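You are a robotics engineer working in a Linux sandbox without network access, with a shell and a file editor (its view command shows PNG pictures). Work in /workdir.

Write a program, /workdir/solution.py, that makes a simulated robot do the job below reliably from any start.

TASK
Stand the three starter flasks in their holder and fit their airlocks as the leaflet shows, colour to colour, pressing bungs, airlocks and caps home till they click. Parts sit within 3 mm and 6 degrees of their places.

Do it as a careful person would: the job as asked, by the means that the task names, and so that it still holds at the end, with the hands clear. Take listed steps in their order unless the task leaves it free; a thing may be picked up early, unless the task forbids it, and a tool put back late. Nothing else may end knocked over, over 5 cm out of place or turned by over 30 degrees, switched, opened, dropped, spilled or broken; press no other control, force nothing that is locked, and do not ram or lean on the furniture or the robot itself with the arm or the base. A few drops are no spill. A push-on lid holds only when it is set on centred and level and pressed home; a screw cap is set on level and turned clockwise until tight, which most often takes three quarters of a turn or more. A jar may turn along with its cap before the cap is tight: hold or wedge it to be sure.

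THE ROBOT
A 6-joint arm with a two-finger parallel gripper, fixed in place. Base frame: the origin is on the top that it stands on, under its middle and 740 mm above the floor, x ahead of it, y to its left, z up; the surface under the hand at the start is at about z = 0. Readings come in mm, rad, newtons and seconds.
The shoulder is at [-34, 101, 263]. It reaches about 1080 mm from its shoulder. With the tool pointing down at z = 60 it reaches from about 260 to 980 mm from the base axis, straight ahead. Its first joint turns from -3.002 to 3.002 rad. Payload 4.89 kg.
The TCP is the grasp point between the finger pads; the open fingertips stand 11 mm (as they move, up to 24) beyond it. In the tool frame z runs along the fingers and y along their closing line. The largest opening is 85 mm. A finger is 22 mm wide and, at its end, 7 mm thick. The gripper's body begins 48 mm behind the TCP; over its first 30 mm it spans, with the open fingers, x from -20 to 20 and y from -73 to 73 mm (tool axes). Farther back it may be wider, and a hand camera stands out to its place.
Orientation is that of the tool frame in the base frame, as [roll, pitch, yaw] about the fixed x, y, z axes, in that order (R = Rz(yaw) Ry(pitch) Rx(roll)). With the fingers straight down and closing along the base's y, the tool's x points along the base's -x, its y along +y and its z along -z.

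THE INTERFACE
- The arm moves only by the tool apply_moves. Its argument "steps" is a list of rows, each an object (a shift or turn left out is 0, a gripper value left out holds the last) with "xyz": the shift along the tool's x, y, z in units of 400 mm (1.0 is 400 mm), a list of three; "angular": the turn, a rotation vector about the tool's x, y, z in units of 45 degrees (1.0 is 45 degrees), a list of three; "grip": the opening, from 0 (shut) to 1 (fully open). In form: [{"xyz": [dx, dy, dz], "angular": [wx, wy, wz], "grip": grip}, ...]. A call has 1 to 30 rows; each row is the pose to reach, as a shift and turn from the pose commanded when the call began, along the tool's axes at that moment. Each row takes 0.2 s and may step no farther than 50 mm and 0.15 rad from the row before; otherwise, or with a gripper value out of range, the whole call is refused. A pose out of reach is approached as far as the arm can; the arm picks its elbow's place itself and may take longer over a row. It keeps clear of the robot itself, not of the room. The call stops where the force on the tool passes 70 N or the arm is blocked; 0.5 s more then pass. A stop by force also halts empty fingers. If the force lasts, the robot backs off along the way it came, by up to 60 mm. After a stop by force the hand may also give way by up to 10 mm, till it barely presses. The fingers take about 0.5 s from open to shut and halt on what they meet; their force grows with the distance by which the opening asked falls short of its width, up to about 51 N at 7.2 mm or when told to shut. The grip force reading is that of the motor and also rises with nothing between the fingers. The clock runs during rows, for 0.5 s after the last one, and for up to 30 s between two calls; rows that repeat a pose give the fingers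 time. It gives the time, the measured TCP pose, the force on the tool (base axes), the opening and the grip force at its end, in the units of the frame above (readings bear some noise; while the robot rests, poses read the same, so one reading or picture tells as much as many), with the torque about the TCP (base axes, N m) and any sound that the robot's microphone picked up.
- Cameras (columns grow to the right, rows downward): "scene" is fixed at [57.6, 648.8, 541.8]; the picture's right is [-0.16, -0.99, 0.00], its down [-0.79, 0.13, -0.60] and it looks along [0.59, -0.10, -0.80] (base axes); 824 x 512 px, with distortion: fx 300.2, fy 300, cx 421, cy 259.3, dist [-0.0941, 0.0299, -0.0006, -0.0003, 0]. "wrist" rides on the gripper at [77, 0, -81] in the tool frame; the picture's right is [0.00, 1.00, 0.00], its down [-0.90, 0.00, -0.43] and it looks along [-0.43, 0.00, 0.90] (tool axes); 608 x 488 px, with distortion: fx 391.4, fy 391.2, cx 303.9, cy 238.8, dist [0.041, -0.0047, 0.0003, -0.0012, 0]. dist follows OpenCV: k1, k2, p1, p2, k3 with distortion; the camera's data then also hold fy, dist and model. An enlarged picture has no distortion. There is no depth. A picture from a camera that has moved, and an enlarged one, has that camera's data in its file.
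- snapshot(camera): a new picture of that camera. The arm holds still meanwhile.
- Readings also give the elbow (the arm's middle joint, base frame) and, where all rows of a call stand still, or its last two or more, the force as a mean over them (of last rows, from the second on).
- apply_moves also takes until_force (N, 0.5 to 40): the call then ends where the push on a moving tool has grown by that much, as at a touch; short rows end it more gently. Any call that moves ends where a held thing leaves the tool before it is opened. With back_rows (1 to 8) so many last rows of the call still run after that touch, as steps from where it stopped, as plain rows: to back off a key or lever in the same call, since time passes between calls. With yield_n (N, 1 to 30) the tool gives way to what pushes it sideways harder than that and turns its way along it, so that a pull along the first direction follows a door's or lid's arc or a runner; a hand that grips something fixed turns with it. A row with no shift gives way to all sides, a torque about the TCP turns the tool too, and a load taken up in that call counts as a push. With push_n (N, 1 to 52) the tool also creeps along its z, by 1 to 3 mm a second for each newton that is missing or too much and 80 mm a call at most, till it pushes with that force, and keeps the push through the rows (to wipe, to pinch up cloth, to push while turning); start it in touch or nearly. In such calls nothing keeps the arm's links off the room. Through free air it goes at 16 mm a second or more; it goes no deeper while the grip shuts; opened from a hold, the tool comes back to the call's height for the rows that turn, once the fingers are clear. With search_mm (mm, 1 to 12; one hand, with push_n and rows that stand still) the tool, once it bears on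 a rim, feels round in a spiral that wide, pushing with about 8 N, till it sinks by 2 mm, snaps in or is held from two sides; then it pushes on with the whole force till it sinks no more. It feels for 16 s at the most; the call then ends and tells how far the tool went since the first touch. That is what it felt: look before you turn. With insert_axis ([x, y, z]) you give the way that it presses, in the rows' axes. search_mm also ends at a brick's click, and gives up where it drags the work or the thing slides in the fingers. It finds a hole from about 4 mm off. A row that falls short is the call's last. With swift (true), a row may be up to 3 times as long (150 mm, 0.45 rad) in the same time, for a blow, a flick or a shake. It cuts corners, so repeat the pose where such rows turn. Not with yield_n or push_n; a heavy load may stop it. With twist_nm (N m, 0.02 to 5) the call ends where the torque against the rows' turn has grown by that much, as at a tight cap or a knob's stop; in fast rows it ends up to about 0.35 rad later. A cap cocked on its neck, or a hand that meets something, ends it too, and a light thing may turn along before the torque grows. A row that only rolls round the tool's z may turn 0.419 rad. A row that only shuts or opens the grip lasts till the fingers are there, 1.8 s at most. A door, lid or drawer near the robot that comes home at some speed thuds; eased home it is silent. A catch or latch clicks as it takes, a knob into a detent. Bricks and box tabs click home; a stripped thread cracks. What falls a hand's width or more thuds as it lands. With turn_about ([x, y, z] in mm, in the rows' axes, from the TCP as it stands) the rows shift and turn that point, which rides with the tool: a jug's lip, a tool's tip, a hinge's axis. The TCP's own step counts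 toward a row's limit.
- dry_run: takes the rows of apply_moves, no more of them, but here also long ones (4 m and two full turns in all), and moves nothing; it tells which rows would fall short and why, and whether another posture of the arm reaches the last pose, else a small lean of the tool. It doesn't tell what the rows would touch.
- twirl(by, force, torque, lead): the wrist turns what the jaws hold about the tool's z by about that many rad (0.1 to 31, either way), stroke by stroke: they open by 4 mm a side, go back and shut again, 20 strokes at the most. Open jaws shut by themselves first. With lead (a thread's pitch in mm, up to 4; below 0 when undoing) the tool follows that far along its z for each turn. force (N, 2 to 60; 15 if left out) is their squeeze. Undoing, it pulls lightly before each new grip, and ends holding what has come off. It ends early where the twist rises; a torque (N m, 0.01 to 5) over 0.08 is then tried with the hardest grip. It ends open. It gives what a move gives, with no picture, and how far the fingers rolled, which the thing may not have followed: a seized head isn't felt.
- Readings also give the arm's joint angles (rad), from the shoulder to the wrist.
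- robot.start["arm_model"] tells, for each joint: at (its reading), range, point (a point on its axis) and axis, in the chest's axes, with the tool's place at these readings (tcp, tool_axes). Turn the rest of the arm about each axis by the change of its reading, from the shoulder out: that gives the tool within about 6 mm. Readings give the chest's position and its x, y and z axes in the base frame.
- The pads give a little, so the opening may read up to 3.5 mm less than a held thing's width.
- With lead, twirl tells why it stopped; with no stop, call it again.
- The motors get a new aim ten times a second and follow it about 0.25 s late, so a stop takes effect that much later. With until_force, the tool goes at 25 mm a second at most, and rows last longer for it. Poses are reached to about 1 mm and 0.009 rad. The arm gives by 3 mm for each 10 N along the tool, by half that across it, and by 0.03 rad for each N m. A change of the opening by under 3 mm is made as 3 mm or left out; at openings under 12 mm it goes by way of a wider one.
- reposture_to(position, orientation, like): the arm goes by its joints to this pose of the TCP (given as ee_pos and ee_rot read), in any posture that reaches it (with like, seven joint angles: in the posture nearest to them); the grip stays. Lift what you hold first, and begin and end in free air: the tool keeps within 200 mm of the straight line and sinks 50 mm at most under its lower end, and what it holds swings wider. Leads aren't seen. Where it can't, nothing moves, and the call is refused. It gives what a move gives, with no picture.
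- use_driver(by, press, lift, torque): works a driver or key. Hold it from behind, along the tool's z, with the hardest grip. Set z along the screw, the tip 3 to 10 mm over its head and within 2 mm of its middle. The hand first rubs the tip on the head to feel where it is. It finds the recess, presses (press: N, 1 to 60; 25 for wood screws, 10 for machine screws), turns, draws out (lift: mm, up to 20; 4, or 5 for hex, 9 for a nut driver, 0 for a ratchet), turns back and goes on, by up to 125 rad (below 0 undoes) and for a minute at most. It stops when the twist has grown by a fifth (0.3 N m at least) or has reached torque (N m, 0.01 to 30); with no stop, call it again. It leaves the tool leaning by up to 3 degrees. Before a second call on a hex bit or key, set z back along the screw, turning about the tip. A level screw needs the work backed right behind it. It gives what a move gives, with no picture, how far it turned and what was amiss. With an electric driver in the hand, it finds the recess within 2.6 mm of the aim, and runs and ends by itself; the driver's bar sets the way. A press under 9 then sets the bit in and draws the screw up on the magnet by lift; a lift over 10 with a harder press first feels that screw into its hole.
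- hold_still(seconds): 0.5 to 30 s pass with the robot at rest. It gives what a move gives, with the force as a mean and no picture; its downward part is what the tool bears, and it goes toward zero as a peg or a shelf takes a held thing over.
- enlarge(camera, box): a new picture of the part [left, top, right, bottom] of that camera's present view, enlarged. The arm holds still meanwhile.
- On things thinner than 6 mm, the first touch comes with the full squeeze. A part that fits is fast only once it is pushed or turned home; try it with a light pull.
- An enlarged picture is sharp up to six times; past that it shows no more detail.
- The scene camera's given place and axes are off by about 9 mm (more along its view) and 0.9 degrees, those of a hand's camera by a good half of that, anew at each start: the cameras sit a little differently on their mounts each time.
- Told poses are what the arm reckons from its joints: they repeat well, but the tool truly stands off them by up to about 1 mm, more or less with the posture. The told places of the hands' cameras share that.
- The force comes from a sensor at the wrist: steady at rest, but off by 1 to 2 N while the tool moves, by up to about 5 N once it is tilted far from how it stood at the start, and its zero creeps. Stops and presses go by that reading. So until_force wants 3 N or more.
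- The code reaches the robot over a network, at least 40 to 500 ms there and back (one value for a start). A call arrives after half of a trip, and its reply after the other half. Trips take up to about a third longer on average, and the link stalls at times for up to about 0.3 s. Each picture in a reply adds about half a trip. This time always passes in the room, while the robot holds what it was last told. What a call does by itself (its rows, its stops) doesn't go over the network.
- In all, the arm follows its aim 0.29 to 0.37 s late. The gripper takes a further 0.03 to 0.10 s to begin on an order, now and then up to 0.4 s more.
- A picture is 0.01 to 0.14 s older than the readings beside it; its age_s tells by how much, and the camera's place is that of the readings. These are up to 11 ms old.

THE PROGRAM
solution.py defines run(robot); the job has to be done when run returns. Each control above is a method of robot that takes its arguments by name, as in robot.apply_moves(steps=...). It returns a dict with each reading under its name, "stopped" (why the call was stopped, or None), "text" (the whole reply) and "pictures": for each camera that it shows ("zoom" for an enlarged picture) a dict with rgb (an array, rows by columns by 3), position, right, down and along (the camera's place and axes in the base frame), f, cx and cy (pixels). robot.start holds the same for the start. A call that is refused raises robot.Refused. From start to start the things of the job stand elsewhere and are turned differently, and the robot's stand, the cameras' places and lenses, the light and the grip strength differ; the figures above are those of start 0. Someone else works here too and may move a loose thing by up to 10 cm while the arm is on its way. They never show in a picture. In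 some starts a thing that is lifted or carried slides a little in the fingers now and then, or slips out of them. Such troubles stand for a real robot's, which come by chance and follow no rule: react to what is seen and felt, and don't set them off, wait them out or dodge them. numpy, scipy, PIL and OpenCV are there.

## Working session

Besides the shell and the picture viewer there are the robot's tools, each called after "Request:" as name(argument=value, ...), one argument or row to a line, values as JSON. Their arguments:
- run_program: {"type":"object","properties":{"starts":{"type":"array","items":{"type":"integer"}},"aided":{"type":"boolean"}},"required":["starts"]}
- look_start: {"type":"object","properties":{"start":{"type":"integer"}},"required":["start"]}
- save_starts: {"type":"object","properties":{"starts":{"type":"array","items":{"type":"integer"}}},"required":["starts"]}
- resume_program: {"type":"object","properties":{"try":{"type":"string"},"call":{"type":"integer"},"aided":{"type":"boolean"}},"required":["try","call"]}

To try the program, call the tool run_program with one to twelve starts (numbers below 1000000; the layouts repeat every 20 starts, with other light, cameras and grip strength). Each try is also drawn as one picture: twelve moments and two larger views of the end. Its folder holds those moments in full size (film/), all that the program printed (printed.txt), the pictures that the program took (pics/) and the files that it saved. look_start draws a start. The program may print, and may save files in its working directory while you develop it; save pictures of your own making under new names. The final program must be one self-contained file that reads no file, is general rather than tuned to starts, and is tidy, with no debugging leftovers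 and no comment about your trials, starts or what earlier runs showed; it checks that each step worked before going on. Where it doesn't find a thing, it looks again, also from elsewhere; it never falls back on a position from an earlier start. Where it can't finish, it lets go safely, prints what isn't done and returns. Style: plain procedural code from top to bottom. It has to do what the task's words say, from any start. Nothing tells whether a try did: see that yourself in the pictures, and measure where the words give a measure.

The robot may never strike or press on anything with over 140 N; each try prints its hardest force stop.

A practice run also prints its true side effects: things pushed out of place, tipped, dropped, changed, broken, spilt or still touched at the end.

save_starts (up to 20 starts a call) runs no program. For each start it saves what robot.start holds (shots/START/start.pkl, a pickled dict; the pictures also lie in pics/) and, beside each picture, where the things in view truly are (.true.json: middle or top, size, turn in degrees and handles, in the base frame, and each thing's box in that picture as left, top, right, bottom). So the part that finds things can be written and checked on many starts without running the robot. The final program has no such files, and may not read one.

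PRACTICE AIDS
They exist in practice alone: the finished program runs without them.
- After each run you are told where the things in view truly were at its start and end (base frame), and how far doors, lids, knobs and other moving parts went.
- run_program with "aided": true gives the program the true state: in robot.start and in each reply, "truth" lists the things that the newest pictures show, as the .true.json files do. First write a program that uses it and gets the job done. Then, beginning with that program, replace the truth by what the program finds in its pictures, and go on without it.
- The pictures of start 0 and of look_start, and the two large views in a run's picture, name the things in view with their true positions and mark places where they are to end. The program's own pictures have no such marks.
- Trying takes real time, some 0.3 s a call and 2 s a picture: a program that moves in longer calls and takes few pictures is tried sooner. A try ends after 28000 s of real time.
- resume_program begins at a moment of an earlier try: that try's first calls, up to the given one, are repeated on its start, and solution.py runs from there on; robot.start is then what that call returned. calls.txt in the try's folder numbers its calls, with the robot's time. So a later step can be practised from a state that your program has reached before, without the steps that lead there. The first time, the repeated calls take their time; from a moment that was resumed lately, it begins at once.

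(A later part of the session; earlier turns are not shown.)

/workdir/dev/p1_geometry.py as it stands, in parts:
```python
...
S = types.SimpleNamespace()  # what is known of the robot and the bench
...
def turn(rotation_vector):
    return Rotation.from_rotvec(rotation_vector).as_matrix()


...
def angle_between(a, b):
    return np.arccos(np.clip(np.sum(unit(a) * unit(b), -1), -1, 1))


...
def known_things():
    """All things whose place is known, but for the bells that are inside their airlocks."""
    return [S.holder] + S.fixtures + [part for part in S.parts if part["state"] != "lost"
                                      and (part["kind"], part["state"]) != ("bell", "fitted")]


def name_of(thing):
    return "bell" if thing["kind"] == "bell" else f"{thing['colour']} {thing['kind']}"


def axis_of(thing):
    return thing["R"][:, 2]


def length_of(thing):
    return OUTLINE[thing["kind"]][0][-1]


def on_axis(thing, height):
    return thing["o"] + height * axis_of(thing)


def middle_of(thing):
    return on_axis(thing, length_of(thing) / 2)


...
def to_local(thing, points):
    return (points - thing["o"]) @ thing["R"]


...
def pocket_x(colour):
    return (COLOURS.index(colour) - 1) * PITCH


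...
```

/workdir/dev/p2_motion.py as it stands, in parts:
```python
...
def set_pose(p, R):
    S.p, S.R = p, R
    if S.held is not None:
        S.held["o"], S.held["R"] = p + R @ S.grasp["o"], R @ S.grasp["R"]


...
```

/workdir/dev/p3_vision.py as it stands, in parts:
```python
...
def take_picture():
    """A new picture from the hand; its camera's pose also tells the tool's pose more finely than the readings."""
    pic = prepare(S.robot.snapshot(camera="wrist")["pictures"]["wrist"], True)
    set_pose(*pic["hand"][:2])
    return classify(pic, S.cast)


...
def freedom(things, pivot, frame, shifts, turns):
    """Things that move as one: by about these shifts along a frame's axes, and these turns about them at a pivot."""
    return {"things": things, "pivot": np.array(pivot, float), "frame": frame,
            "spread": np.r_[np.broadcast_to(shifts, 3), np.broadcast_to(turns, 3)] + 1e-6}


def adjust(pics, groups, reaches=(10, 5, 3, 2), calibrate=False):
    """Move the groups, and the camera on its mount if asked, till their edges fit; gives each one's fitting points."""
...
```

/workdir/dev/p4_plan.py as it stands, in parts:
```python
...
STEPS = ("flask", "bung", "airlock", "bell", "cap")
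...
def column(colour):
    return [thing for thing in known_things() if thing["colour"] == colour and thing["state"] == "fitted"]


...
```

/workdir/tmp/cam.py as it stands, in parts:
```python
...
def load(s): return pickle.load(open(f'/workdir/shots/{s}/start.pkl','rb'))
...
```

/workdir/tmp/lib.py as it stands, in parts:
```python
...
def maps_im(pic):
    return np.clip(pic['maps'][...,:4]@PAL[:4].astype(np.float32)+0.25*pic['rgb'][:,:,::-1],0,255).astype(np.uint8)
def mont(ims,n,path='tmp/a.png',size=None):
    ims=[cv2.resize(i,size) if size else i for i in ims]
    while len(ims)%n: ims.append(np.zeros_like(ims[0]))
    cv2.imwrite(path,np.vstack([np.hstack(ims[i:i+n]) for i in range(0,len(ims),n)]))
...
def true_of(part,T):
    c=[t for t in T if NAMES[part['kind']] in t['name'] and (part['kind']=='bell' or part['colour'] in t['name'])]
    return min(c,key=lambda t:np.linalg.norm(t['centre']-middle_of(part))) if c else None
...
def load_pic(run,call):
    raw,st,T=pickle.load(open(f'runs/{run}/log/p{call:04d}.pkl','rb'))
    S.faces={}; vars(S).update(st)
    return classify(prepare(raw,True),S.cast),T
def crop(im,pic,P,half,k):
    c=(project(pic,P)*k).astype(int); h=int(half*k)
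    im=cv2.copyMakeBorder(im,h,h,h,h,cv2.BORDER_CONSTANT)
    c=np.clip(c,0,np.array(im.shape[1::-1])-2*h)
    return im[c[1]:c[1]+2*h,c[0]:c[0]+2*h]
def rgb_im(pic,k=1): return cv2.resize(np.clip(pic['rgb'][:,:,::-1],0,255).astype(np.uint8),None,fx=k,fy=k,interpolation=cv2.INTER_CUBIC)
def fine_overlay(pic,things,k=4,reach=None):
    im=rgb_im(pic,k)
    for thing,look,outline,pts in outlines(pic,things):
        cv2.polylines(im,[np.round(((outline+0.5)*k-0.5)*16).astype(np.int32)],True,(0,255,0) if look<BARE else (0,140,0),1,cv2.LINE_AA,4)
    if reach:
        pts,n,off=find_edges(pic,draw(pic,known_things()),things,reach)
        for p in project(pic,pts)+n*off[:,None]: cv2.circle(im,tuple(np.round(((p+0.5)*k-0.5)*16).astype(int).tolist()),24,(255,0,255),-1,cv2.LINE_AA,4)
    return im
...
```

```bash
cd /workdir && grep -v '^    ' runs/039_start23/full.txt | grep -v 'plan' | cut -c1-330 | sed -n 1,110p
```

```text
survey [193.3 489.7   0. ] [ 1.1 -2.5 11.1] [-0.3 -0.2 -0. ] ['leaflet', 'stand'] lost []
== aside blue airlock blue call 19 t 31.2 cpu 31
  look 21: moved 1.0 [blue airlock est [193.  608.9  25.4] tilt 92.8 err [-0.  -0.1  0.4] true tilt 93 z [6.0, 45.0]]
  load 27: shift [-1.   0.   0.6] turn [ 0.  -0.4 -0.2] [blue airlock est [487.7 373.2  62.9] tilt 90.5 err [-0.3  0.2 -0.1] true tilt 90 z [45.0, 80.0]]
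  look 32: moved 2.0 [blue airlock est [486.  374.1  17. ] tilt 90.0 err [ 0.   0.1 -0. ] true tilt 90 z [-2.0, 37.0]]
  done [blue airlock est [486.  374.1  17. ] tilt 90.0 err [ 0.   0.1 -0. ] true tilt 90 z [-2.0, 37.0]]
== fit blue flask blue call 32 t 83.5 cpu 34
  look 34: moved 1.6 [blue flask est [ 75.4 221.3  70. ] tilt 0.0 err [0.4 1.3 0. ] true tilt 0 z [0.0, 140.0]]
  RECOVER blue flask 38 [ 75.1 226.2 184.1] 0.0
  SEARCH blue flask 39
== fit blue flask blue call 43 t 107.7 cpu 37
  look 45: moved 0.3 [blue flask est [ 76. 219.  70.] tilt 0.0 err [-0.  1.  0.] true tilt 0 z [0.0, 140.0]]
  load 51: shift [-0.7  0.   0.2] turn [ 0.2 -0.1 -0.1] [blue flask est [193.7 597.7 121. ] tilt 0.3 err [-1.3  0.7  0. ] true tilt 0 z [51.0, 191.0]]
  done NO CLICK [blue flask est [192.6 598.5  76.8] tilt 0.7 err [-1.4  0.5  0.8] true tilt 0 z [6.0, 146.0]]
== fit yellow flask yellow call 59 t 137.3 cpu 38
  look 61: moved 0.4 [yellow flask est [ 41.6 406.1  70. ] tilt 0.0 err [-0.4  0.1 -0. ] true tilt 0 z [0.0, 140.0]]
  load 67: shift [ 0.4 -0.1 -0.7] turn [ 0.1 -0.1 -0. ] [yellow flask est [187.3 496.4 125.3] tilt 4.9 err [-0.7  0.4  0.3] true tilt 5 z [51.0, 199.0]]
  done NO CLICK [yellow flask est [190.7 492.9  79.1] tilt 4.7 err [-0.3 -0.1  0.1] true tilt 5 z [5.0, 153.0]]
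== fit red flask red call 75 t 162.8 cpu 39
  look 77: moved 1.0 [red flask est [322.  475.1  70. ] tilt 0.0 err [ 0.   0.1 -0. ] true tilt 0 z [0.0, 140.0]]
  load 83: shift [ 0.5 -0.1 -0. ] turn [-0.  -0.2 -0. ] [red flask est [193.4 380.4 122.6] tilt 0.6 err [-0.6 -0.6  0.6] true tilt 0 z [52.0, 193.0]]
  done NO CLICK [red flask est [193.6 382.2  76.3] tilt 0.3 err [-0.4  0.2  0.3] true tilt 0 z [6.0, 146.0]]
== fit blue bung blue call 91 t 187.5 cpu 40
  look 93: moved 0.7 [blue bung est [149.5 720.5  16. ] tilt 0.0 err [0.5 0.5 0. ] true tilt 0 z [0.0, 32.0]]
  load 99: shift [-0.   0.   0.7] turn [ 0.1 -0.1 -0. ] [blue bung est [191.7 598.6 187.6] tilt 0.8 err [-0.3 -0.4 -0.4] true tilt 1 z [171.0, 204.0]] [blue flask est [193.5 598.2  76.8] tilt 0.4 err [-0.5  0.2  0.8] true tilt 0 z [6.0, 146.0]]
  done clicked [blue bung est [193.3 598.  142.6] tilt 0.1 err [-0.7  0.   0.6] true tilt 0 z [126.0, 158.0]]
== fit yellow bung yellow call 111 t 219.5 cpu 41
  look 113: moved 0.6 [yellow bung est [237.3 810.   16. ] tilt 0.0 err [0.3 0.  0. ] true tilt 0 z [0.0, 32.0]]
  load 119: shift [0.4 0.  0.4] turn [ 0.1 -0.2 -0.1] [yellow bung est [183.1 499.1 189.9] tilt 5.1 err [-0.9  0.1  0.9] true tilt 5 z [171.0, 208.0]] [yellow flask est [190.5 493.2  79.1] tilt 4.7 err [-0.5  0.2  0.1] true tilt 5 z [5.0, 153.0]]
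  done clicked [yellow bung est [186.9 497.4 144.9] tilt 4.9 err [-0.1  0.4 -0.1] true tilt 5 z [126.0, 163.0]]
== fit red bung red call 130 t 250.0 cpu 41
  look 132: moved 0.9 [red bung est [134.  807.1  16. ] tilt 0.0 err [0.  0.1 0. ] true tilt 0 z [0.0, 32.0]]
  load 138: shift [ 1.7 -0.   0. ] turn [ 0.4 -0.4 -0.1] [red bung est [192.2 383.1 187.4] tilt 0.9 err [-0.8  1.1  1.4] true tilt 1 z [170.0, 203.0]] [red flask est [193.6 382.4  76.3] tilt 0.7 err [-0.4  0.4  0.3] true tilt 0 z [6.0, 146.0]]
  done clicked [red bung est [193.6 381.8 142.4] tilt 0.1 err [ 0.6 -0.2  0.4] true tilt 0 z [126.0, 158.0]]
== fit blue airlock blue call 149 t 279.8 cpu 43
  look 151: moved 1.1 [blue airlock est [485.3 373.4  17. ] tilt 90.0 err [-0.7 -0.6 -0. ] true tilt 90 z [-2.0, 37.0]]
  load 157: shift [-1.7 -0.  -0.5] turn [-0.3 -4.  -0.2] [blue airlock est [196.1 593.3 222.8] tilt 4.2 err [ 1.1 -3.7 -0.2] true tilt 0 z [176.0, 270.0]] [blue bung est [194.2 596.4 142.6] tilt 0.2 err [ 0.2 -1.6  0.6] true tilt 0 z [126.0, 158.0]]
  load 159: shift [-0.2  0.   0.3] turn [ 0.  -0.3  0. ] [blue airlock est [196.6 593.9 223.8] tilt 0.3 err [ 1.6 -3.1 -1.2] true tilt 4 z [177.0, 273.0]] [blue bung est [194.2 596.6 142.6] tilt 0.2 err [ 0.2 -1.4  0.6] true tilt 0 z [126.0, 158.0]]
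  done clicked [blue airlock est [193.5 596.5 177.6] tilt 0.2 err [ 0.5 -2.5  0.6] true tilt 0 z [130.0, 224.0]]
== fit yellow airlock yellow call 183 t 337.0 cpu 45
  look 185: moved 1.2 [yellow airlock est [-11.7 569.5  17. ] tilt 90.0 err [0.3 0.5 0. ] true tilt 90 z [0.0, 34.0]]
  load 191: shift [-1.8  0.3  0.2] turn [ 0.  -5.8 -0.2] [yellow airlock est [182.  502.6 226.4] tilt 2.3 err [ 0.  -0.4  0.4] true tilt 4 z [177.0, 274.0]] [yellow bung est [193.3 494.  144.9] tilt 2.5 err [ 6.3 -3.  -0.1] true tilt 5 z [126.0, 163.0]]
  load 193: shift [ 0.3  0.1 -0.1] turn [-0.   0.6 -0.1] [yellow airlock est [193.6 496.  224.9] tilt 3.1 err [-0.4 -1.  -0.1] true tilt 7 z [176.0, 273.0]] [yellow bung est [188.7 496.  143.5] tilt 5.1 err [ 1.7 -1.  -1.5] true tilt 5 z [126.0, 163.0]]
  RECOVER yellow airlock 219 [194.4 497.3 231.2] 33.2
== fit yellow airlock yellow call 220 t 407.3 cpu 47
  load 222: shift [0.6 0.2 0.2] turn [-0.1  1.7 -0.2] [yellow airlock est [185.7 499.4 222.3] tilt 7.0 err [ 0.7 -0.6  0.3] true tilt 10 z [173.0, 272.0]] [yellow bung est [189.  496.8 143.5] tilt 5.2 err [ 1.  -1.2 -1.5] true tilt 5 z [126.0, 163.0]]
  done clicked [yellow airlock est [186.5 499.5 178.4] tilt 5.6 err [ 1.5 -0.5 -1.6] true tilt 5 z [131.0, 228.0]]
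== fit red airlock red call 256 t 463.5 cpu 48
  look 258: moved 1.2 [red airlock est [-160.  855.   17.] tilt 90.0 err [ 0. -1. -0.] true tilt 90 z [0.0, 34.0]]
  load 264: shift [ 1.   0.1 -0.3] turn [ 0.1  1.3 -0.6] [red airlock est [196.7 383.4 224.4] tilt 1.3 err [ 1.7  0.4 -1.6] true tilt 1 z [179.0, 273.0]] [red bung est [193.6 381.8 142.4] tilt 0.1 err [ 0.6 -0.2  0.4] true tilt 0 z [126.0, 158.0]]
  done clicked [red airlock est [197.5 384.2 177.1] tilt 1.3 err [4.5 2.2 0.1] true tilt 0 z [130.0, 224.0]]
== fit bell blue call 276 t 504.1 cpu 49
  look 278: moved 0.7 [bell est [342.1 707.1  21. ] tilt 0.0 err [0.1 0.1 0. ] true tilt 0 z [0.0, 42.0]]
  load 284: shift [-1.4  0.2  0.6] turn [ 0.4  4.1 -0. ] [bell est [194.1 596.2 259.8] tilt 4.0 err [-0.9  0.2 -0.2] true tilt 0 z [239.0, 281.0]] [blue airlock est [192.9 598.3 177.6] tilt 0.2 err [-0.1 -0.7  0.6] true tilt 0 z [130.0, 224.0]]
  done NO CLICK [bell est [192.9 598.4 185.6] tilt 0.2 err [-0.1 -1.6  0.6] true tilt 0 z [164.0, 206.0]]
== fit bell yellow call 289 t 527.5 cpu 50
  look 291: moved 0.8 [bell est [323.2 752.8  21. ] tilt 0.0 err [-0.8 -0.2  0. ] true tilt 0 z [0.0, 42.0]]
  load 297: shift [ 5.2  1.  -7. ] turn [-2.1 16.1  0.6] [bell est [178.5 497.8 268.8] tilt 19.9 err [-3.5 -8.2  7.8] true tilt 6 z [239.0, 283.0]] [yellow airlock est [184.7 500.6 178.4] tilt 5.7 err [-0.3  0.6 -1.6] true tilt 5 z [131.0, 228.0]]
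  load 299: shift [-1. -1.  2.] turn [  1.8 -20.5   0.1] [bell est [179.1 512.2 259.3] tilt 15.5 err [ 1.1 -4.8  3.3] true tilt 11 z [232.0, 279.0]] [yellow airlock est [184.9 500.3 178.5] tilt 5.4 err [-0.1  0.3 -1.5] true tilt 5 z [131.0, 228.0]]
  load 301: shift [-1.  -0.1  0.9] turn [-0.7  0.7 -0.1] [bell est [180.3 506.4 260.4] tilt 6.4 err [ 1.3 -1.6  4.4] true tilt 10 z [233.0, 280.0]] [yellow airlock est [184.6 500.4 178.6] tilt 5.5 err [-0.4  0.4 -1.4] true tilt 5 z [131.0, 228.0]]
  RECOVER bell 303 [176.9 508.6 250.6] 21.1
== fit bell yellow call 304 t 553.1 cpu 50
  load 306: shift [-1.1 -0.2  1.1] turn [ 0.3 -1.1 -0. ] [bell est [178.9 506.7 259.9] tilt 4.6 err [ 0.9 -1.3  2.9] true tilt 9 z [234.0, 280.0]] [yellow airlock est [185.2 500.6 178.7] tilt 5.4 err [ 0.2  0.6 -1.3] true tilt 5 z [131.0, 228.0]]
  RECOVER bell 308 [178.1 508.8 250.9] 21.1
== aside bell yellow call 309 t 560.5 cpu 50
  load 311: shift [-2.1  0.2  2.1] turn [0.8 4.1 0. ] [bell est [383.4 489.5  65.5] tilt 4.2 err [ 0.4 -0.5  0.5] true tilt 5 z [43.0, 87.0]] [yellow airlock est [185.2 500.6 178.7] tilt 5.4 err [ 0.2  0.6 -1.3] true tilt 5 z [131.0, 228.0]]
  look 316: moved 0.4 [bell est [383.7 489.6  21. ] tilt 0.0 err [-0.3 -0.4 -0. ] true tilt 0 z [0.0, 42.0]]
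  done [bell est [383.7 489.6  21. ] tilt 0.0 err [-0.3 -0.4 -0. ] true tilt 0 z [0.0, 42.0]]
== fit bell yellow call 316 t 570.9 cpu 51
  look 318: moved 0.4 [bell est [383.6 489.2  21. ] tilt 0.0 err [-0.4 -0.8 -0. ] true tilt 0 z [0.0, 42.0]]
  load 324: shift [-0.6  0.3 -0.4] turn [0.6 0.1 0. ] [bell est [180.3 507.1 262.3] tilt 5.3 err [0.3 0.1 0.3] true tilt 5 z [240.0, 284.0]] [yellow airlock est [185.3 500.5 178.9] tilt 5.4 err [ 0.3  0.5 -1.1] true tilt 5 z [131.0, 228.0]]
  done NO CLICK [bell est [184.8 501.1 186.8] tilt 5.4 err [ 2.8 -1.9 -0.2] true tilt 5 z [165.0, 210.0]]
== fit bell red call 329 t 591.0 cpu 51
  look 331: moved 0.4 [bell est [ 95.1 697.4  21. ] tilt 0.0 err [ 0.1 -0.6 -0. ] true tilt 0 z [0.0, 42.0]]
  load 337: shift [-0.2  0.3 -1.3] turn [-0.5  7.1  0.1] [bell est [200.9 384.3 262.3] tilt 7.2 err [ 1.9 -1.7  1.3] true tilt 2 z [240.0, 282.0]] [red airlock est [193.5 381.3 177.2] tilt 0.1 err [ 0.5 -0.7  0.2] true tilt 0 z [130.0, 224.0]]
  load 339: shift [-1.2 -0.2  0.2] turn [ 0.8 -5.8 -0. ] [bell est [193.  382.6 261.2] tilt 6.0 err [ 0.  -0.4  1.2] true tilt 8 z [237.0, 283.0]] [red airlock est [193.7 381.3 177.3] tilt 0.1 err [ 0.7 -0.7  0.3] true tilt 0 z [130.0, 224.0]]
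  done NO CLICK [bell est [193.7 381.3 185.3] tilt 0.1 err [-0.3  0.3  0.3] true tilt 0 z [164.0, 206.0]]
== aside red cap red call 344 t 615.7 cpu 53
  look 346: moved 0.6 [red cap est [ 83.4 532.2   6. ] tilt 0.0 err [-0.6  0.2 -0. ] true tilt 0 z [0.0, 12.0]]
  load 352: shift [-0.7 -0.  -0.2] turn [ 0.2  0.1 -0. ] [red cap est [383.3 490.5  52.7] tilt 0.4 err [ 0.3  0.5 -0.3] true tilt 0 z [46.0, 59.0]] [red airlock est [193.5 381.7 177.4] tilt 0.1 err [ 0.5 -0.3  0.4] true tilt 0 z [130.0, 224.0]]
  look 357: moved 0.1 [red cap est [383.4 489.7   6. ] tilt 0.0 err [ 0.4  0.7 -0. ] true tilt 0 z [0.0, 12.0]]
  done [red cap est [383.4 489.7   6. ] tilt 0.0 err [ 0.4  0.7 -0. ] true tilt 0 z [0.0, 12.0]]
== aside yellow cap yellow call 357 t 644.4 cpu 55
  look 359: moved 0.5 [yellow cap est [367.9 625.1   6. ] tilt 0.0 err [-0.1  0.1 -0. ] true tilt 0 z [0.0, 12.0]]
  load 365: shift [-0.4 -0.   0.3] turn [-0.   0.2  0. ] [yellow cap est [463.8 289.7  51.8] tilt 0.2 err [0.8 0.7 0.8] true tilt 0 z [45.0, 58.0]] [yellow airlock est [185.3 500.7 179. ] tilt 5.5 err [ 0.3  0.7 -1. ] true tilt 5 z [131.0, 228.0]]
  look 370: moved 0.5 [yellow cap est [463.9 289.7   6. ] tilt 0.0 err [-0.1  0.7  0. ] true tilt 0 z [0.0, 12.0]]
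  done [yellow cap est [463.9 289.7   6. ] tilt 0.0 err [-0.1  0.7  0. ] true tilt 0 z [0.0, 12.0]]
== aside red cap red call 370 t 665.1 cpu 56
  look 372: moved 0.3 [red cap est [383.5 489.5   6. ] tilt 0.0 err [ 0.5  0.5 -0. ] true tilt 0 z [0.0, 12.0]]
  load 378: shift [-0.7 -0.   0.3] turn [ 0.1 -0.6  0.1] [red cap est [423.2 149.4  52.2] tilt 0.8 err [0.2 0.4 0.2] true tilt 0 z [46.0, 58.0]] [red airlock est [193.5 381.7 177.4] tilt 0.1 err [ 0.5 -0.3  0.4] true tilt 0 z [130.0, 224.0]]
  look 383: moved 0.6 [red cap est [423.9 150.1   6. ] tilt 0.0 err [0.9 0.1 0. ] true tilt 0 z [0.0, 12.0]]
  done [red cap est [423.9 150.1   6. ] tilt 0.0 err [0.9 0.1 0. ] true tilt 0 z [0.0, 12.0]]
== aside yellow cap yellow call 383 t 686.9 cpu 57
  look 385: moved 0.4 [yellow cap est [463.9 289.2   6. ] tilt 0.0 err [-0.1  0.2  0. ] true tilt 0 z [0.0, 12.0]]
  load 391: shift [-0.3  0.   0.3] turn [-0.1 -0.2  0. ] [yellow cap est [364.9 269.8  52.5] tilt 0.4 err [-0.1 -0.2  0.5] true tilt 0 z [46.0, 58.0]] [yellow airlock est [185.3 500.7 179. ] tilt 5.5 err [ 0.3  0.7 -1. ] true tilt 5 z [131.0, 228.0]]
  look 396: moved 1.1 [yellow cap est [364.4 270.    6. ] tilt 0.0 err [0.4 0.  0. ] true tilt 0 z [0.0, 12.0]]
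  done [yellow cap est [364.4 270.    6. ] tilt 0.0 err [0.4 0.  0. ] true tilt 0 z [0.0, 12.0]]
== aside yellow cap yellow call 396 t 707.3 cpu 58
  look 398: moved 0.2 [yellow cap est [364.2 270.1   6. ] tilt 0.0 err [0.2 0.1 0. ] true tilt 0 z [0.0, 12.0]]
  load 404: shift [-0.4 -0.  -0.3] turn [ 0.1 -0.1  0. ] [yellow cap est [363.9 269.6  52.6] tilt 0.1 err [0.9 0.6 0.6] true tilt 0 z [46.0, 58.0]] [yellow airlock est [185.3 500.7 179. ] tilt 5.5 err [ 0.3  0.7 -1. ] true tilt 5 z [131.0, 228.0]]
  look 409: moved 0.5 [yellow cap est [363.  269.4   6. ] tilt 0.0 err [0.  0.4 0. ] true tilt 0 z [0.0, 12.0]]
  done [yellow cap est [363.  269.4   6. ] tilt 0.0 err [0.  0.4 0. ] true tilt 0 z [0.0, 12.0]]
== aside yellow cap yellow call 409 t 726.2 cpu 59
  look 411: moved 0.0 [yellow cap est [363.  269.4   6. ] tilt 0.0 err [0.  0.4 0. ] true tilt 0 z [0.0, 12.0]]
  load 417: shift [ 0.4 -0.  -0.1] turn [ 0.2  0.4 -0.1] [yellow cap est [364.1 270.7  52.2] tilt 0.5 err [0.1 0.7 0.2] true tilt 1 z [46.0, 58.0]] [yellow airlock est [185.3 500.7 179. ] tilt 5.5 err [ 0.3  0.7 -1. ] true tilt 5 z [131.0, 228.0]]
  look 422: moved 0.5 [yellow cap est [363.7 269.4   6. ] tilt 0.0 err [0.7 0.4 0. ] true tilt 0 z [0.0, 12.0]]
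  done [yellow cap est [363.7 269.4   6. ] tilt 0.0 err [0.7 0.4 0. ] true tilt 0 z [0.0, 12.0]]
== aside yellow cap yellow call 422 t 745.1 cpu 60
  look 424: moved 0.1 [yellow cap est [363.7 269.4   6. ] tilt 0.0 err [0.7 0.4 0. ] true tilt 0 z [0.0, 12.0]]
  load 430: shift [ 0.   0.  -0.4] turn [ 0.  -0.3  0. ] [yellow cap est [364.6 270.4  52.8] tilt 0.7 err [0.6 0.4 0.8] true tilt 0 z [46.0, 59.0]] [yellow airlock est [185.3 500.7 179. ] tilt 5.5 err [ 0.3  0.7 -1. ] true tilt 5 z [131.0, 228.0]]
```

```bash
cd /workdir && cat > tmp/t20.py <<'E'
exec(open('/workdir/tmp/lib.py').read())
ims=[]
for c in map(int,sys.argv[2:]):
    pic,T=load_pic(sys.argv[1],c)
    P=middle_of(S.held) if S.held is not None else S.p
    ims.append(cv2.resize(crop(fine_overlay(pic,known_things(),2),pic,P,130,2),(520,520)))
    ims.append(cv2.resize(crop(cv2.resize(maps_im(pic),None,fx=2,fy=2),pic,P,130,2),(520,520)))
ims=ims[0::2]+ims[1::2]
mont(ims,len(ims)//2)
E
python tmp/t20.py 039_start23 157 191 297
```

```text
(no output)
```

View /workdir/tmp/a.png

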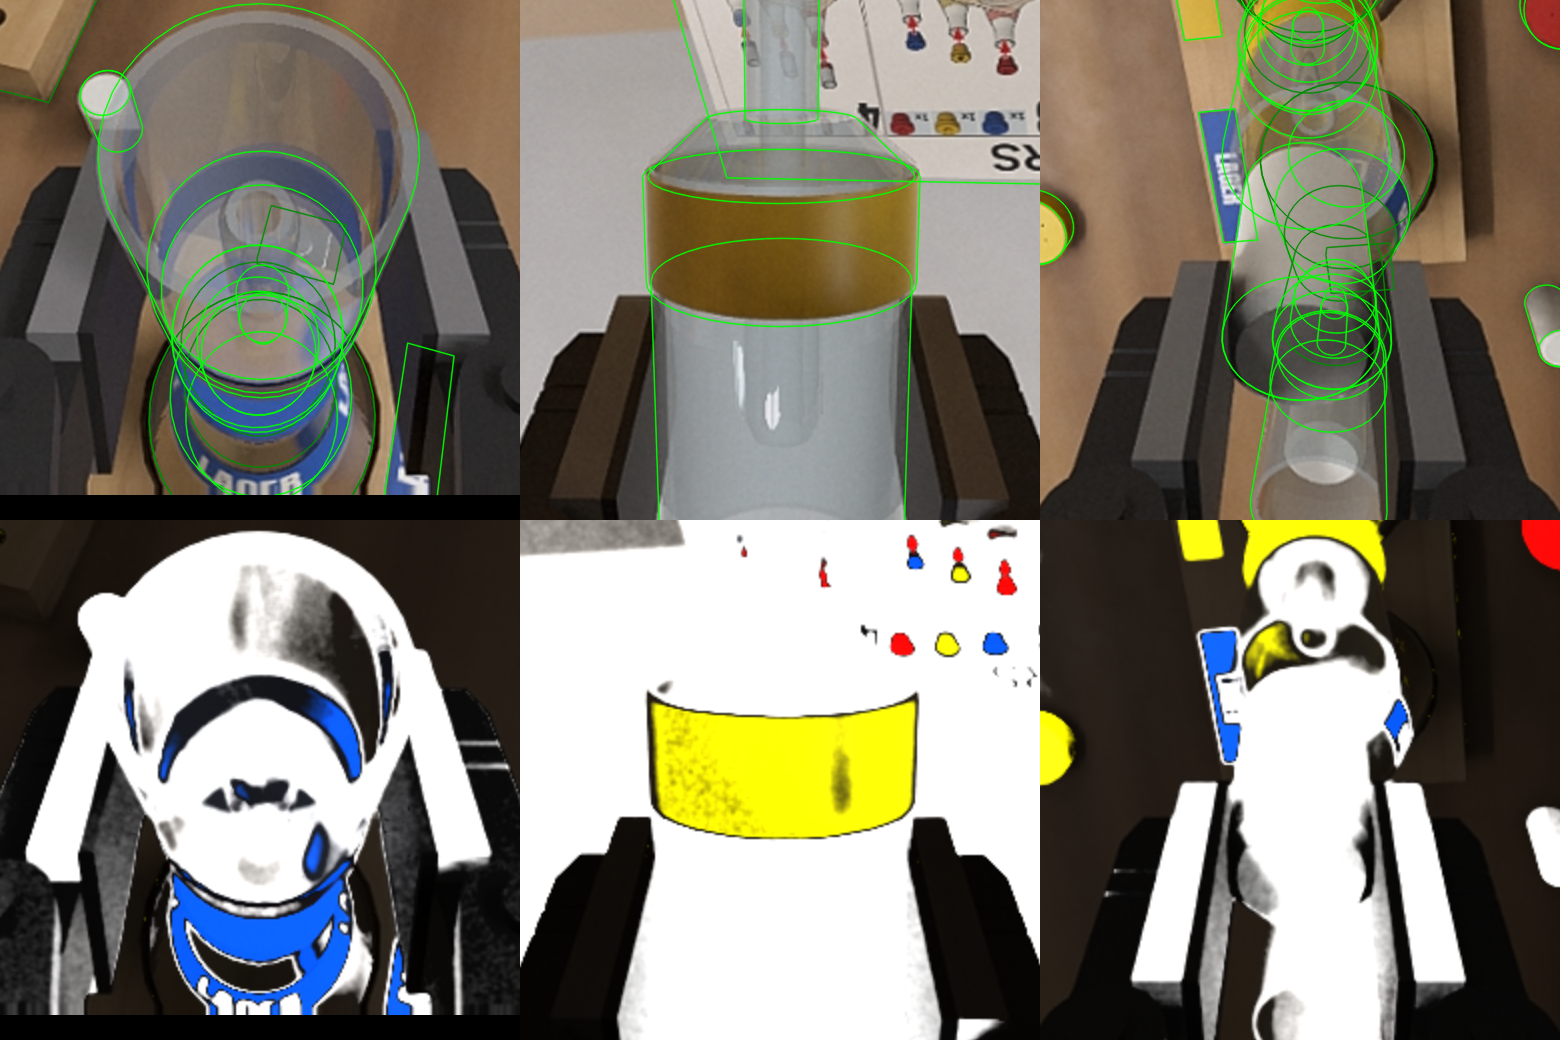

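```bash
cd /workdir && cat > tmp/t21.py <<'E'
exec(open('/workdir/tmp/lib.py').read())
import glob
for run in sys.argv[1:]:
    first=None; n=0
    for f in sorted(glob.glob(f'runs/{run}/log/p*.pkl')):
        raw,st,T=pickle.load(open(f,'rb'))
        if st['held'] is None: first=None; continue
        vars(S).update(st)
        if first is None: first=dict(S.grasp)
        part=dict(S.held,o=S.p+S.R@first['o'],R=S.R@first['R'])
        t=true_of(part,T)
        if t is None: print(run,f[-8:-4],name_of(part),'no truth'); continue
        d=(np.array(t['centre'])-middle_of(part))
        tilt=np.degrees(np.arccos(min(1,axis_of(part)[2])))
        n+=1
        if np.linalg.norm(d)>2.4 or abs(tilt-t['tilt'])>1.6:
            print(run,f[-8:-4],name_of(part),'lean %.0f'%np.degrees(np.arctan2(-first['R'][0,2],-first['R'][2,2])),'world',d.round(1),'tool',(d@S.R).round(1),'tilt exp %.1f true %d'%(tilt,t['tilt']),'w',S.width)
    print(run,n)
E
python tmp/t21.py $(ls runs | grep -E '^0(2[5-9]|3[0-9])')
```

```text
025_start8 0
026_start8 0
027_start8 0
028_start8 0
029_start8 0
030_start0 0
030_start13 0
030_start18 0
030_start4 0
031_start0 0041 blue airlock lean -105 world [ 0.6  1.7 -2.2] tool [-2.2  0.6  1.7] tilt exp 90.0 true 90 w 33.9
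031_start0 6
032_start0 0
033_start0 0252 yellow cap lean 12 world [-0.6  0.2  4.9] tool [-1.3  0.2 -4.7] tilt exp 4.7 true 7 w 39.2
033_start0 16
034_start21 0
034_start22 0
034_start23 0
035_start24 0
035_start25 0
035_start26 0
036_start22 0
037_start22 0
038_start22 0
039_start20 0041 blue flask lean -0 world [ 0.6  0.1 -7.7] tool [-0.3 -0.5  7.7] tilt exp 0.2 true 1 w 34.6
039_start20 0043 blue flask lean -0 world [-0.1  0.6 -7. ] tool [-0.6  0.2  7. ] tilt exp 1.1 true 0 w 34.6
039_start20 0051 blue flask lean -0 world [ 0.9  1.  -7.1] tool [-1.3 -0.5  7.1] tilt exp 0.8 true 1 w 34.6
039_start20 20
039_start21 0044 yellow flask lean -15 world [-2.   0.7  1.6] tool [ 2.3 -0.6 -1.1] tilt exp 4.8 true 5 w 36.0
039_start21 0129 red airlock lean 75 world [ 0.2 -2.4  1.1] tool [-1.6 -1.   1.9] tilt exp 0.7 true 0 w 33.9
039_start21 0168 blue airlock lean 75 world [ 1.9 -3.1 -0.8] tool [-0.1 -0.8  3.6] tilt exp 0.5 true 1 w 34.5
039_start21 0221 bell lean -0 world [-1.4  2.2 -1. ] tool [ 2.4 -1.1  1. ] tilt exp 0.3 true 0 w 20.7
039_start21 16
039_start23 0191 yellow airlock lean 75 world [-2.4  1.2  1.1] tool [-2.  -0.1  2.2] tilt exp 5.0 true 4 w 33.2
039_start23 0193 yellow airlock lean 75 world [-1.8  1.6  1.3] tool [-2.1 -0.7  1.6] tilt exp 8.0 true 7 w 33.2
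039_start23 0222 yellow airlock lean 75 world [-2.4  0.8  0.2] tool [-1.3  0.2  2.2] tilt exp 10.4 true 10 w 33.2
039_start23 0264 red airlock lean -105 world [-1.8 -0.1  2.5] tool [2.  0.8 2.1] tilt exp 0.2 true 1 w 34.3
039_start23 103
039_start24 0116 yellow flask lean -15 world [ 0.4 -1.   1.3] tool [ 0.9 -0.8 -1.1] tilt exp 4.9 true 10 w 36.0
039_start24 0959 bell lean -0 world [ 2.6  1.1 -0. ] tool [ 2.9 -0.   0. ] tilt exp 0.3 true 1 w 20.9
039_start24 96
039_start25 0131 blue airlock lean -90 world [-0.6 -0.8  2.9] tool [ 3.  -0.7  0.7] tilt exp 1.1 true 1 w 33.7
039_start25 0154 yellow airlock lean -105 world [ 0.4 -0.2  2.9] tool [ 2.9 -0.4  0.2] tilt exp 4.8 true 5 w 33.1
039_start25 15
039_start26 0213 red airlock lean -60 world [-2.4  0.3 -1.2] tool [0.2 0.  2.7] tilt exp 0.2 true 0 w 33.5
039_start26 19
```

```bash
cd /workdir && grep -n -B14 -A8 'RECOVER blue airlock' runs/039_start24/full.txt | cut -c1-230 | head -60; grep -n -B7 -A2 'RECOVER blue flask' runs/039_start23/full.txt | cut -c1-230
```

```text
1374-    989 t1352.3 n5  p [ 479.2 -266.5  127.4] off [0.3 0.  0.4] F [-0.7  0.2 -1.2] T [-0.04, -0.11, -0.02] w 40.0  
1375-  look 990: moved 1.0 [bell est [ 478.9 -266.3   21. ] tilt 0.0 err [-0.1 -0.3 -0. ] true tilt 0 z [0.0, 42.0]]
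1376-  done [bell est [ 478.9 -266.3   21. ] tilt 0.0 err [-0.1 -0.3 -0. ] true tilt 0 z [0.0, 42.0]]
1377-  plan: none for blue airlock
1378-  plan: none for blue airlock
1379-  plan bell: lean -0 lowest 33 cost 0+0 open 39.5 away [ 0. -0. 70.]
1380-== aside bell red call 990 t 1352.3 cpu 140
1381-  plan bell: lean -0 lowest 33 cost 0+0 open 39.5 away [ 0. -0. 70.]
1382-    991 t1354.5 n1  p [ 479.1 -266.5  127. ] off [ 0.2 -0.2  0.1] F [-0.9  0.8 -0.7] T [-0.13, -0.13, -0.02] w 40.0  
1383-  look 992: moved 0.0 [bell est [ 478.9 -266.4   21. ] tilt 0.0 err [-0.1 -0.4 -0. ] true tilt 0 z [0.0, 42.0]]
1384-    993 t1356.0 n2  p [ 478.9 -266.4   92. ] off [-0.6 -0.4  0.1] F [-1.   0.6 -0.6] T [-0.07, -0.14, 0.01] w 40.0  
1385-    994 t1358.2 n2 {'until_force': 8} p [ 479.3 -266.9   56.1] off [-0.2 -0.9 -0.7] F [-0.6  0.2  0. ] T [-0.04, -0.08, 0.0] w 40.0  
1386-    995 t1359.4 n1  p [ 479.3 -266.9   56.2] off [-0.2 -0.9 -0.6] F [-1.1  0.3 -0.1] T [-0.04, -0.16, 0.0] w 20.9  
1387-    996 t1360.7 n3  p [ 479.1 -266.5  102.5] off [0. 0. 0.] F [-0.8  0.3 -1.5] T [-0.05, -0.13, -0.02] w 0.0 h [ 479.1 -266.6   45.6]  stopped in row 3: the held thing left the tool; the commande
1388:  RECOVER blue airlock 996 [ 479.1 -266.5  102.5] 0.0
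1389-    997 t1362.1 n3  p [ 479.2 -266.4  142.6] off [0.1 0.1 0.1] F [-0.8  0.2 -1.2] T [-0.03, -0.13, -0.02] w 0.0  
1390-  SEARCH bell 997
1391-    998 t1363.9 n4  p [ 454.5 -266.6  300.7] off [ 0.1 -0.1 -0. ] F [-0.7 -0.1 -0.3] T [0.01, -0.09, -0.01] w 0.0  
1392-    1000 t1366.8 n9  p [ 385.1 -347.4  208.5] off [ 0.1 -0.2 -0.1] F [-0.4  0.7 -1. ] T [-0.06, -0.11, -0.08] w 0.0  
1393-  plan: none for blue airlock
1394-  plan: none for blue airlock
1395-  plan: none for bell
1396-  plan bell: lean -0 lowest 33 cost 0+0 open 39.5 away [-0. -0. 70.]
37-  plan blue flask: lean 30 lowest 113 cost 8+7 open 53.0 away [-4.6 34.7 60.6]
38-    33 t90.3 n20  p [ 69.9 259.5 199.4] off [-0.4  0.7  0.5] F [ 1.5  0.5 -0.5] T [-0.05, 0.14, -0.13] w 51.7  
39-  look 34: moved 1.6 [blue flask est [ 75.4 221.3  70. ] tilt 0.0 err [0.4 1.3 0. ] true tilt 0 z [0.0, 140.0]]
40-    35 t92.2 n2  p [ 71.5 241.4 168.8] off [-0.9  0.6  0.4] F [ 1.1  0.4 -0.4] T [-0.04, 0.09, -0.07] w 51.7  
41-    36 t94.6 n2 {'until_force': 8} p [ 75.  225.8 138. ] off [-0.7  0.8  0.2] F [ 1.4  0.5 -0.4] T [-0.04, 0.14, -0.1] w 51.7  
42-    37 t96.7 n1  p [ 74.8 226.  138. ] off [-0.9  1.   0.2] F [ 0.6  0.7 -0.6] T [-0.06, 0.06, -0.08] w 36.1  
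43-    38 t98.2 n3  p [ 75.1 226.2 184.1] off [0. 0. 0.] F [ 1.6 -0.3 -0.8] T [0.01, 0.14, -0.13] w 0.0 h [ 76.4 221.7  45.9]  stopped in row 3: the held thing left the tool; the commande
44:  RECOVER blue flask 38 [ 75.1 226.2 184.1] 0.0
45-    39 t99.8 n3  p [ 75.2 225.9 223.9] off [ 0.1 -0.3 -0.2] F [ 1.7  0.7 -0.7] T [-0.12, 0.17, -0.15] w 0.0  
46-  plan red flask: lean -0 lowest 113 cost 0+6 open 53.0 away [-0.  0. 70.]
```

```bash
cd /workdir && cat > tmp/b1.py <<'E'
# collect first in-hand pictures and column checks
exec(open('/workdir/tmp/lib.py').read())
import glob
loads=[];checks=[]
for run in ['031_start0','033_start0']+[f'039_start{s}' for s in (20,21,23,24,25,26)]:
    prev=None; asides=0; nf=0
    for f in sorted(glob.glob(f'runs/{run}/log/p*.pkl')):
        raw,st,T=pickle.load(open(f,'rb')); c=int(f[-8:-4])
        h=st['held']
        if h is not None and prev is None:
            vars(S).update(st)
            over=np.linalg.norm((to_local(S.holder,h['o'])-(pocket_x(h['colour']),0,0))[:2])<25 and h['o'][2]>40
            if not over: asides+=1
            if over or asides<6: loads.append((run,c,over))
        n=sum(p['state']=='fitted' for p in st['parts'])
        if h is None and prev is not None and n>nf: checks.append((run,c,prev['kind'],prev['colour']))
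        nf=n
        prev=h
pickle.dump((loads,checks),open('tmp/bench.pkl','wb')); print(len(loads),len(checks))
E
python tmp/b1.py
cat > tmp/b2.py <<'E'
exec(open('/workdir/tmp/lib.py').read())
loads,checks=pickle.load(open('tmp/bench.pkl','rb'))
kind=sys.argv[1]; ims=[]
for run,c,over in loads:
    pic,T=load_pic(run,c)
    if S.held['kind']!=kind or not over: continue
    im=cv2.resize(rgb_im(pic),(380,305)); lean=np.degrees(np.arctan2(-S.grasp['R'][0,2],-S.grasp['R'][2,2]))
    cv2.putText(im,f"{run[-7:]} {c} lean {lean:.0f} low {S.grasp['lowest']}",(3,14),0,0.5,(0,255,0),1); ims.append(im)
mont(ims,5)
E
python tmp/b2.py airlock
```

```text
115 98
```

View /workdir/tmp/a.png

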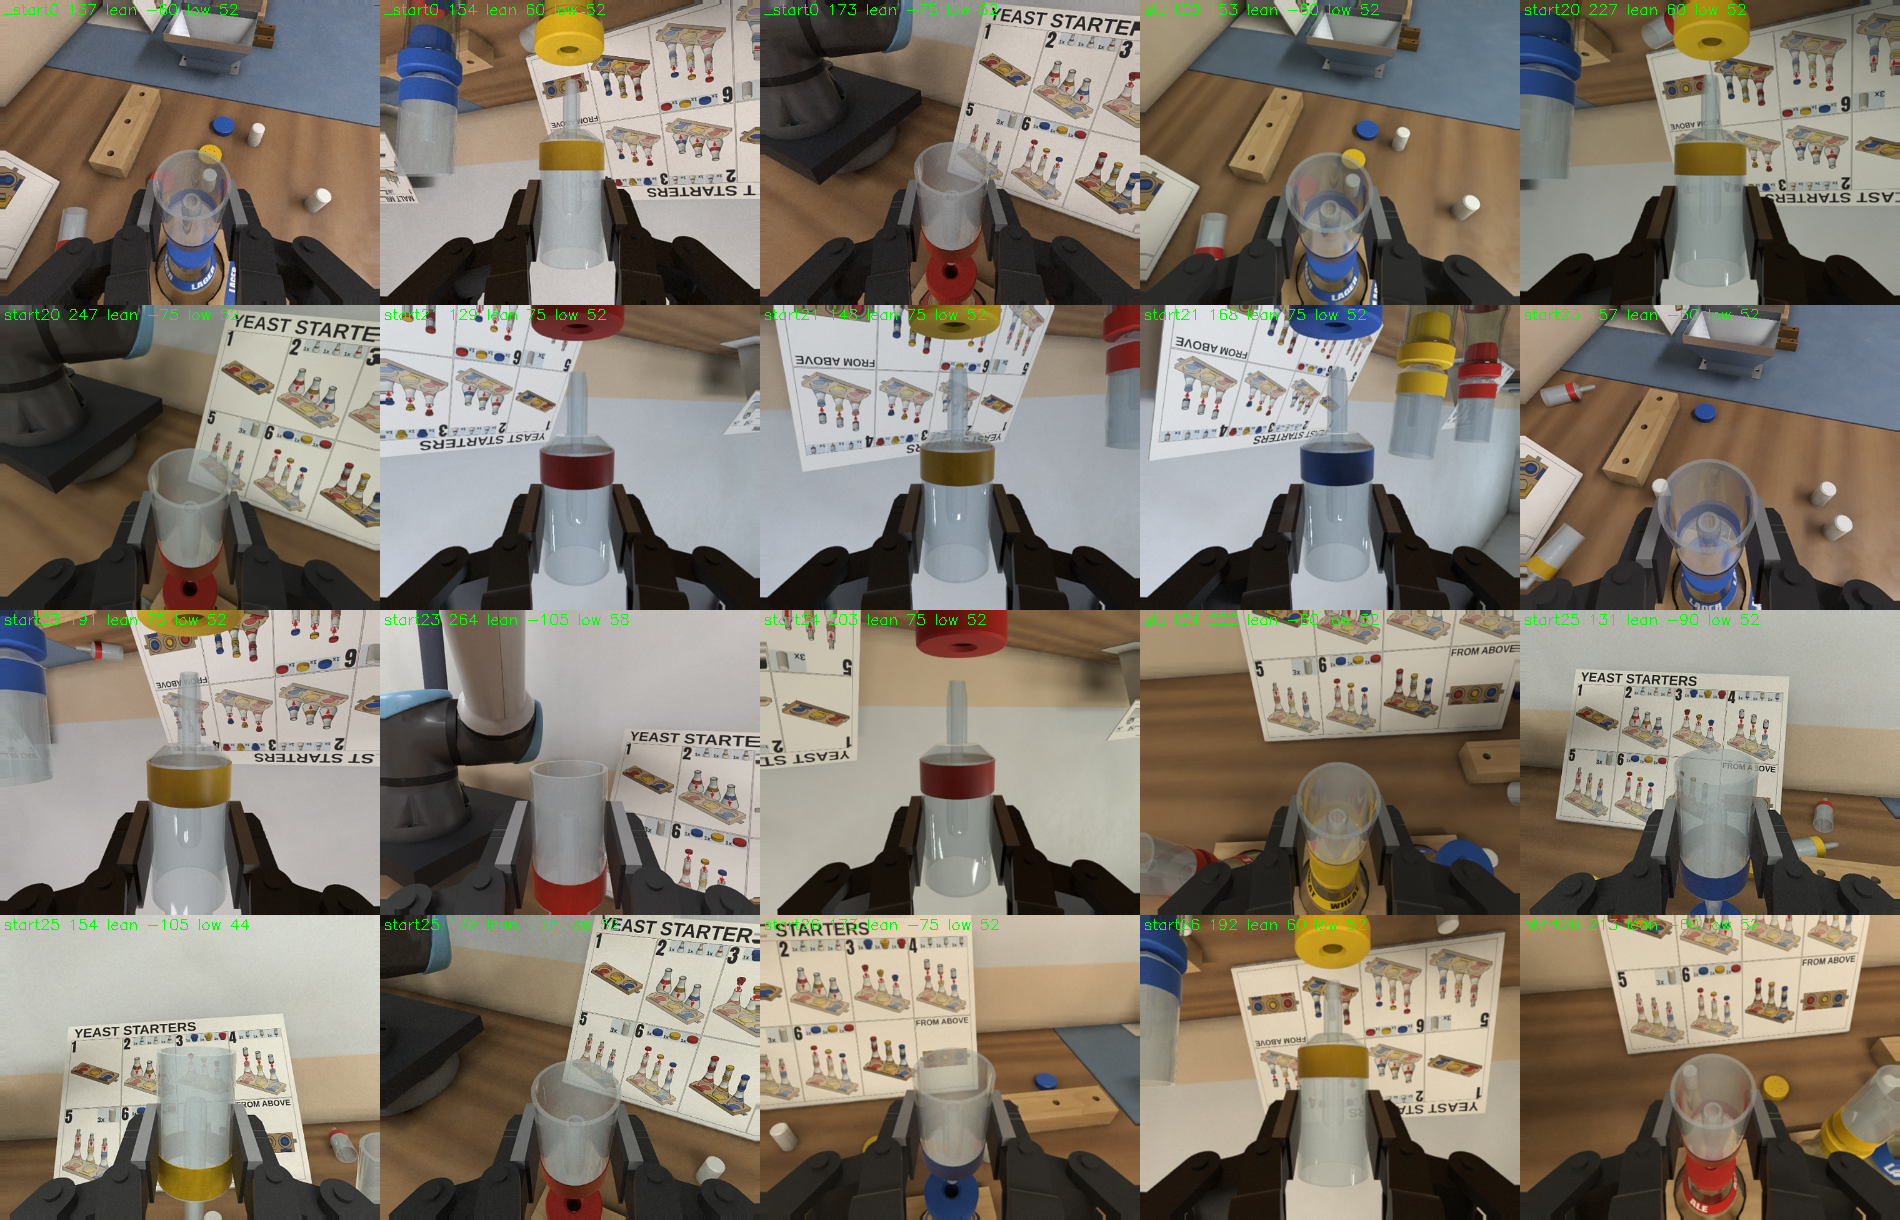

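```bash
cd /workdir && cat > tmp/b3.py <<'E'
exec(open('/workdir/tmp/lib.py').read())
import copy
loads,checks=pickle.load(open('tmp/bench.pkl','rb'))
def bench(fn,kinds,slip=None,verbose=False):
    res={}
    for run,c,over in loads:
        raw,st,T=pickle.load(open(f'runs/{run}/log/p{c:04d}.pkl','rb'))
        if st['held']['kind'] not in kinds: continue
        pic,T=load_pic(run,c); part=S.held
        t=true_of(part,T)
        if t is None: continue
        ax=axis_of(part).copy(); tip=np.array(t['centre'])-ax*length_of(part)/2
        col=column(part['colour']) if over and part['kind']!='flask' else []
        if slip is not None:
            sh,pitch=slip
            piv=on_axis(S.grasp,S.grasp['height']); Tn=turn([0,-np.radians(pitch),0])
            S.grasp.update(o=piv+Tn@(S.grasp['o']-piv)+sh*S.R[2],R=Tn@S.grasp['R']); set_pose(S.p,S.R)
        take_picture_=lambda:pic
        globals()['take_picture']=take_picture_
        info=fn(part,dict(part,state='fitted' if over else 'loose'))
        e=part['o']-tip; ec=np.zeros(3)
        if col:
            tc=true_of(col[-1],T)
            if tc is not None: ec=middle_of(col[-1])-tc['centre']
        rel=e-ec; along=rel@ax; y=rel@S.R[:,1]; x=rel@np.cross(S.R[:,1],ax); ang=np.degrees(angle_between(ax,axis_of(part)))
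        res.setdefault(part['kind'],[]).append((x,y,along,ang))
        if verbose and (verbose>1 or np.hypot(x,y)>2.5 or abs(along)>2.5 or ang>3): print(f'   {run} {c} {name_of(part)} lean {np.degrees(np.arctan2(-S.grasp["R"][0,2],-S.grasp["R"][2,2])):.0f} x {x:.1f} y {y:.1f} along {along:.1f} ang {ang:.1f} col {ec}',info if info is not None else '')
    for k,v in res.items():
        v=np.array(v); print(f'{k:8s} n{len(v)} rms',np.sqrt((v**2).mean(0)),'max',abs(v).max(0))
def variant(shifts,pitch,reaches,cs=(1,1,.25),ct=.03):
    def fn(part,goal):
        pics=[take_picture()]
        groups=[freedom([part],on_axis(part,S.grasp['height']),S.R,shifts,(min(.02,pitch),pitch,min(.02,pitch)))]
        if goal['state']=='fitted' and part['kind']!='flask':
            parts=column(part['colour']); groups.append(freedom(parts,parts[0]['o'],np.eye(3),cs,(ct,ct,0)))
        return adjust(pics,groups,reaches)
    return fn
if __name__=='__main__' and len(sys.argv)==1:
    print('none'); bench(lambda p,g:None,STEPS)
    print('old'); bench(variant((3,.5,3),.12,(16,8,4,2)),STEPS)
    print('tight'); bench(variant((1.5,.5,1.5),.005,(10,5,3,2),(.5,.5,.25),.002),STEPS,verbose=1)
E
python tmp/b3.py
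```

```text
none
bung     n22 rms [1.27 0.55 1.46 0.  ] max [3.24 1.08 3.27 0.  ]
airlock  n26 rms [1.73 0.54 1.58 0.  ] max [4.35 1.09 3.73 0.  ]
flask    n25 rms [1.04 0.56 1.68 0.  ] max [2.32 1.06 7.67 0.  ]
bell     n22 rms [1.65 1.91 0.95 0.  ] max [3.98 5.17 2.29 0.  ]
cap      n20 rms [1.23 0.56 1.77 0.  ] max [2.74 1.15 6.45 0.  ]
old
bung     n22 rms [0.59 0.45 1.07 0.55] max [1.48 1.1  2.75 0.92]
airlock  n26 rms [2.72 0.75 1.47 1.75] max [11.57  3.31  5.02  5.84]
flask    n25 rms [1.13 0.59 0.87 0.87] max [4.18 1.18 2.89 3.67]
bell     n22 rms [3.93 0.55 2.45 5.38] max [15.6   2.08  9.76 16.24]
cap      n20 rms [0.76 0.46 1.14 0.83] max [2.23 1.03 2.2  2.17]
tight
   033_start0 252 yellow cap lean 12 x 2.8 y 0.4 along -3.2 ang 0.1 col [1.33 0.25 1.49] [ 80 236]
   039_start20 275 bell lean -0 x -1.6 y -0.1 along 3.2 ang 0.1 col [ 0.2   0.7  -1.71] [ 27 149]
   039_start23 157 blue airlock lean -60 x 2.6 y 0.5 along 2.5 ang 0.2 col [-0.08 -1.54  0.63] [ 68 120]
   039_start24 148 red bung lean -0 x -1.6 y 0.9 along 2.7 ang 0.2 col [-1.47 -0.68 -1.75] [ 74 115]
   039_start25 131 blue airlock lean -90 x -2.1 y 0.4 along -3.8 ang 0.3 col [1.87 0.25 0.35] [86 21]
   039_start25 154 yellow airlock lean -105 x -0.0 y 0.7 along -3.8 ang 0.2 col [-0.42 -0.49  0.92] [87  0]
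   039_start25 203 bell lean -0 x -0.1 y 2.9 along 0.6 ang 0.1 col [ 2.38 -0.92  0.64] [ 29 104]
bung     n22 rms [0.64 0.45 1.06 0.1 ] max [1.57 0.93 2.65 0.16]
airlock  n26 rms [0.93 0.39 1.4  0.28] max [2.57 0.82 3.81 0.68]
flask    n25 rms [0.61 0.5  0.85 0.2 ] max [1.38 0.92 2.37 0.51]
bell     n22 rms [0.77 0.71 1.16 0.1 ] max [1.71 2.89 3.24 0.25]
cap      n20 rms [0.96 0.47 1.19 0.06] max [2.81 1.05 3.18 0.14]
```

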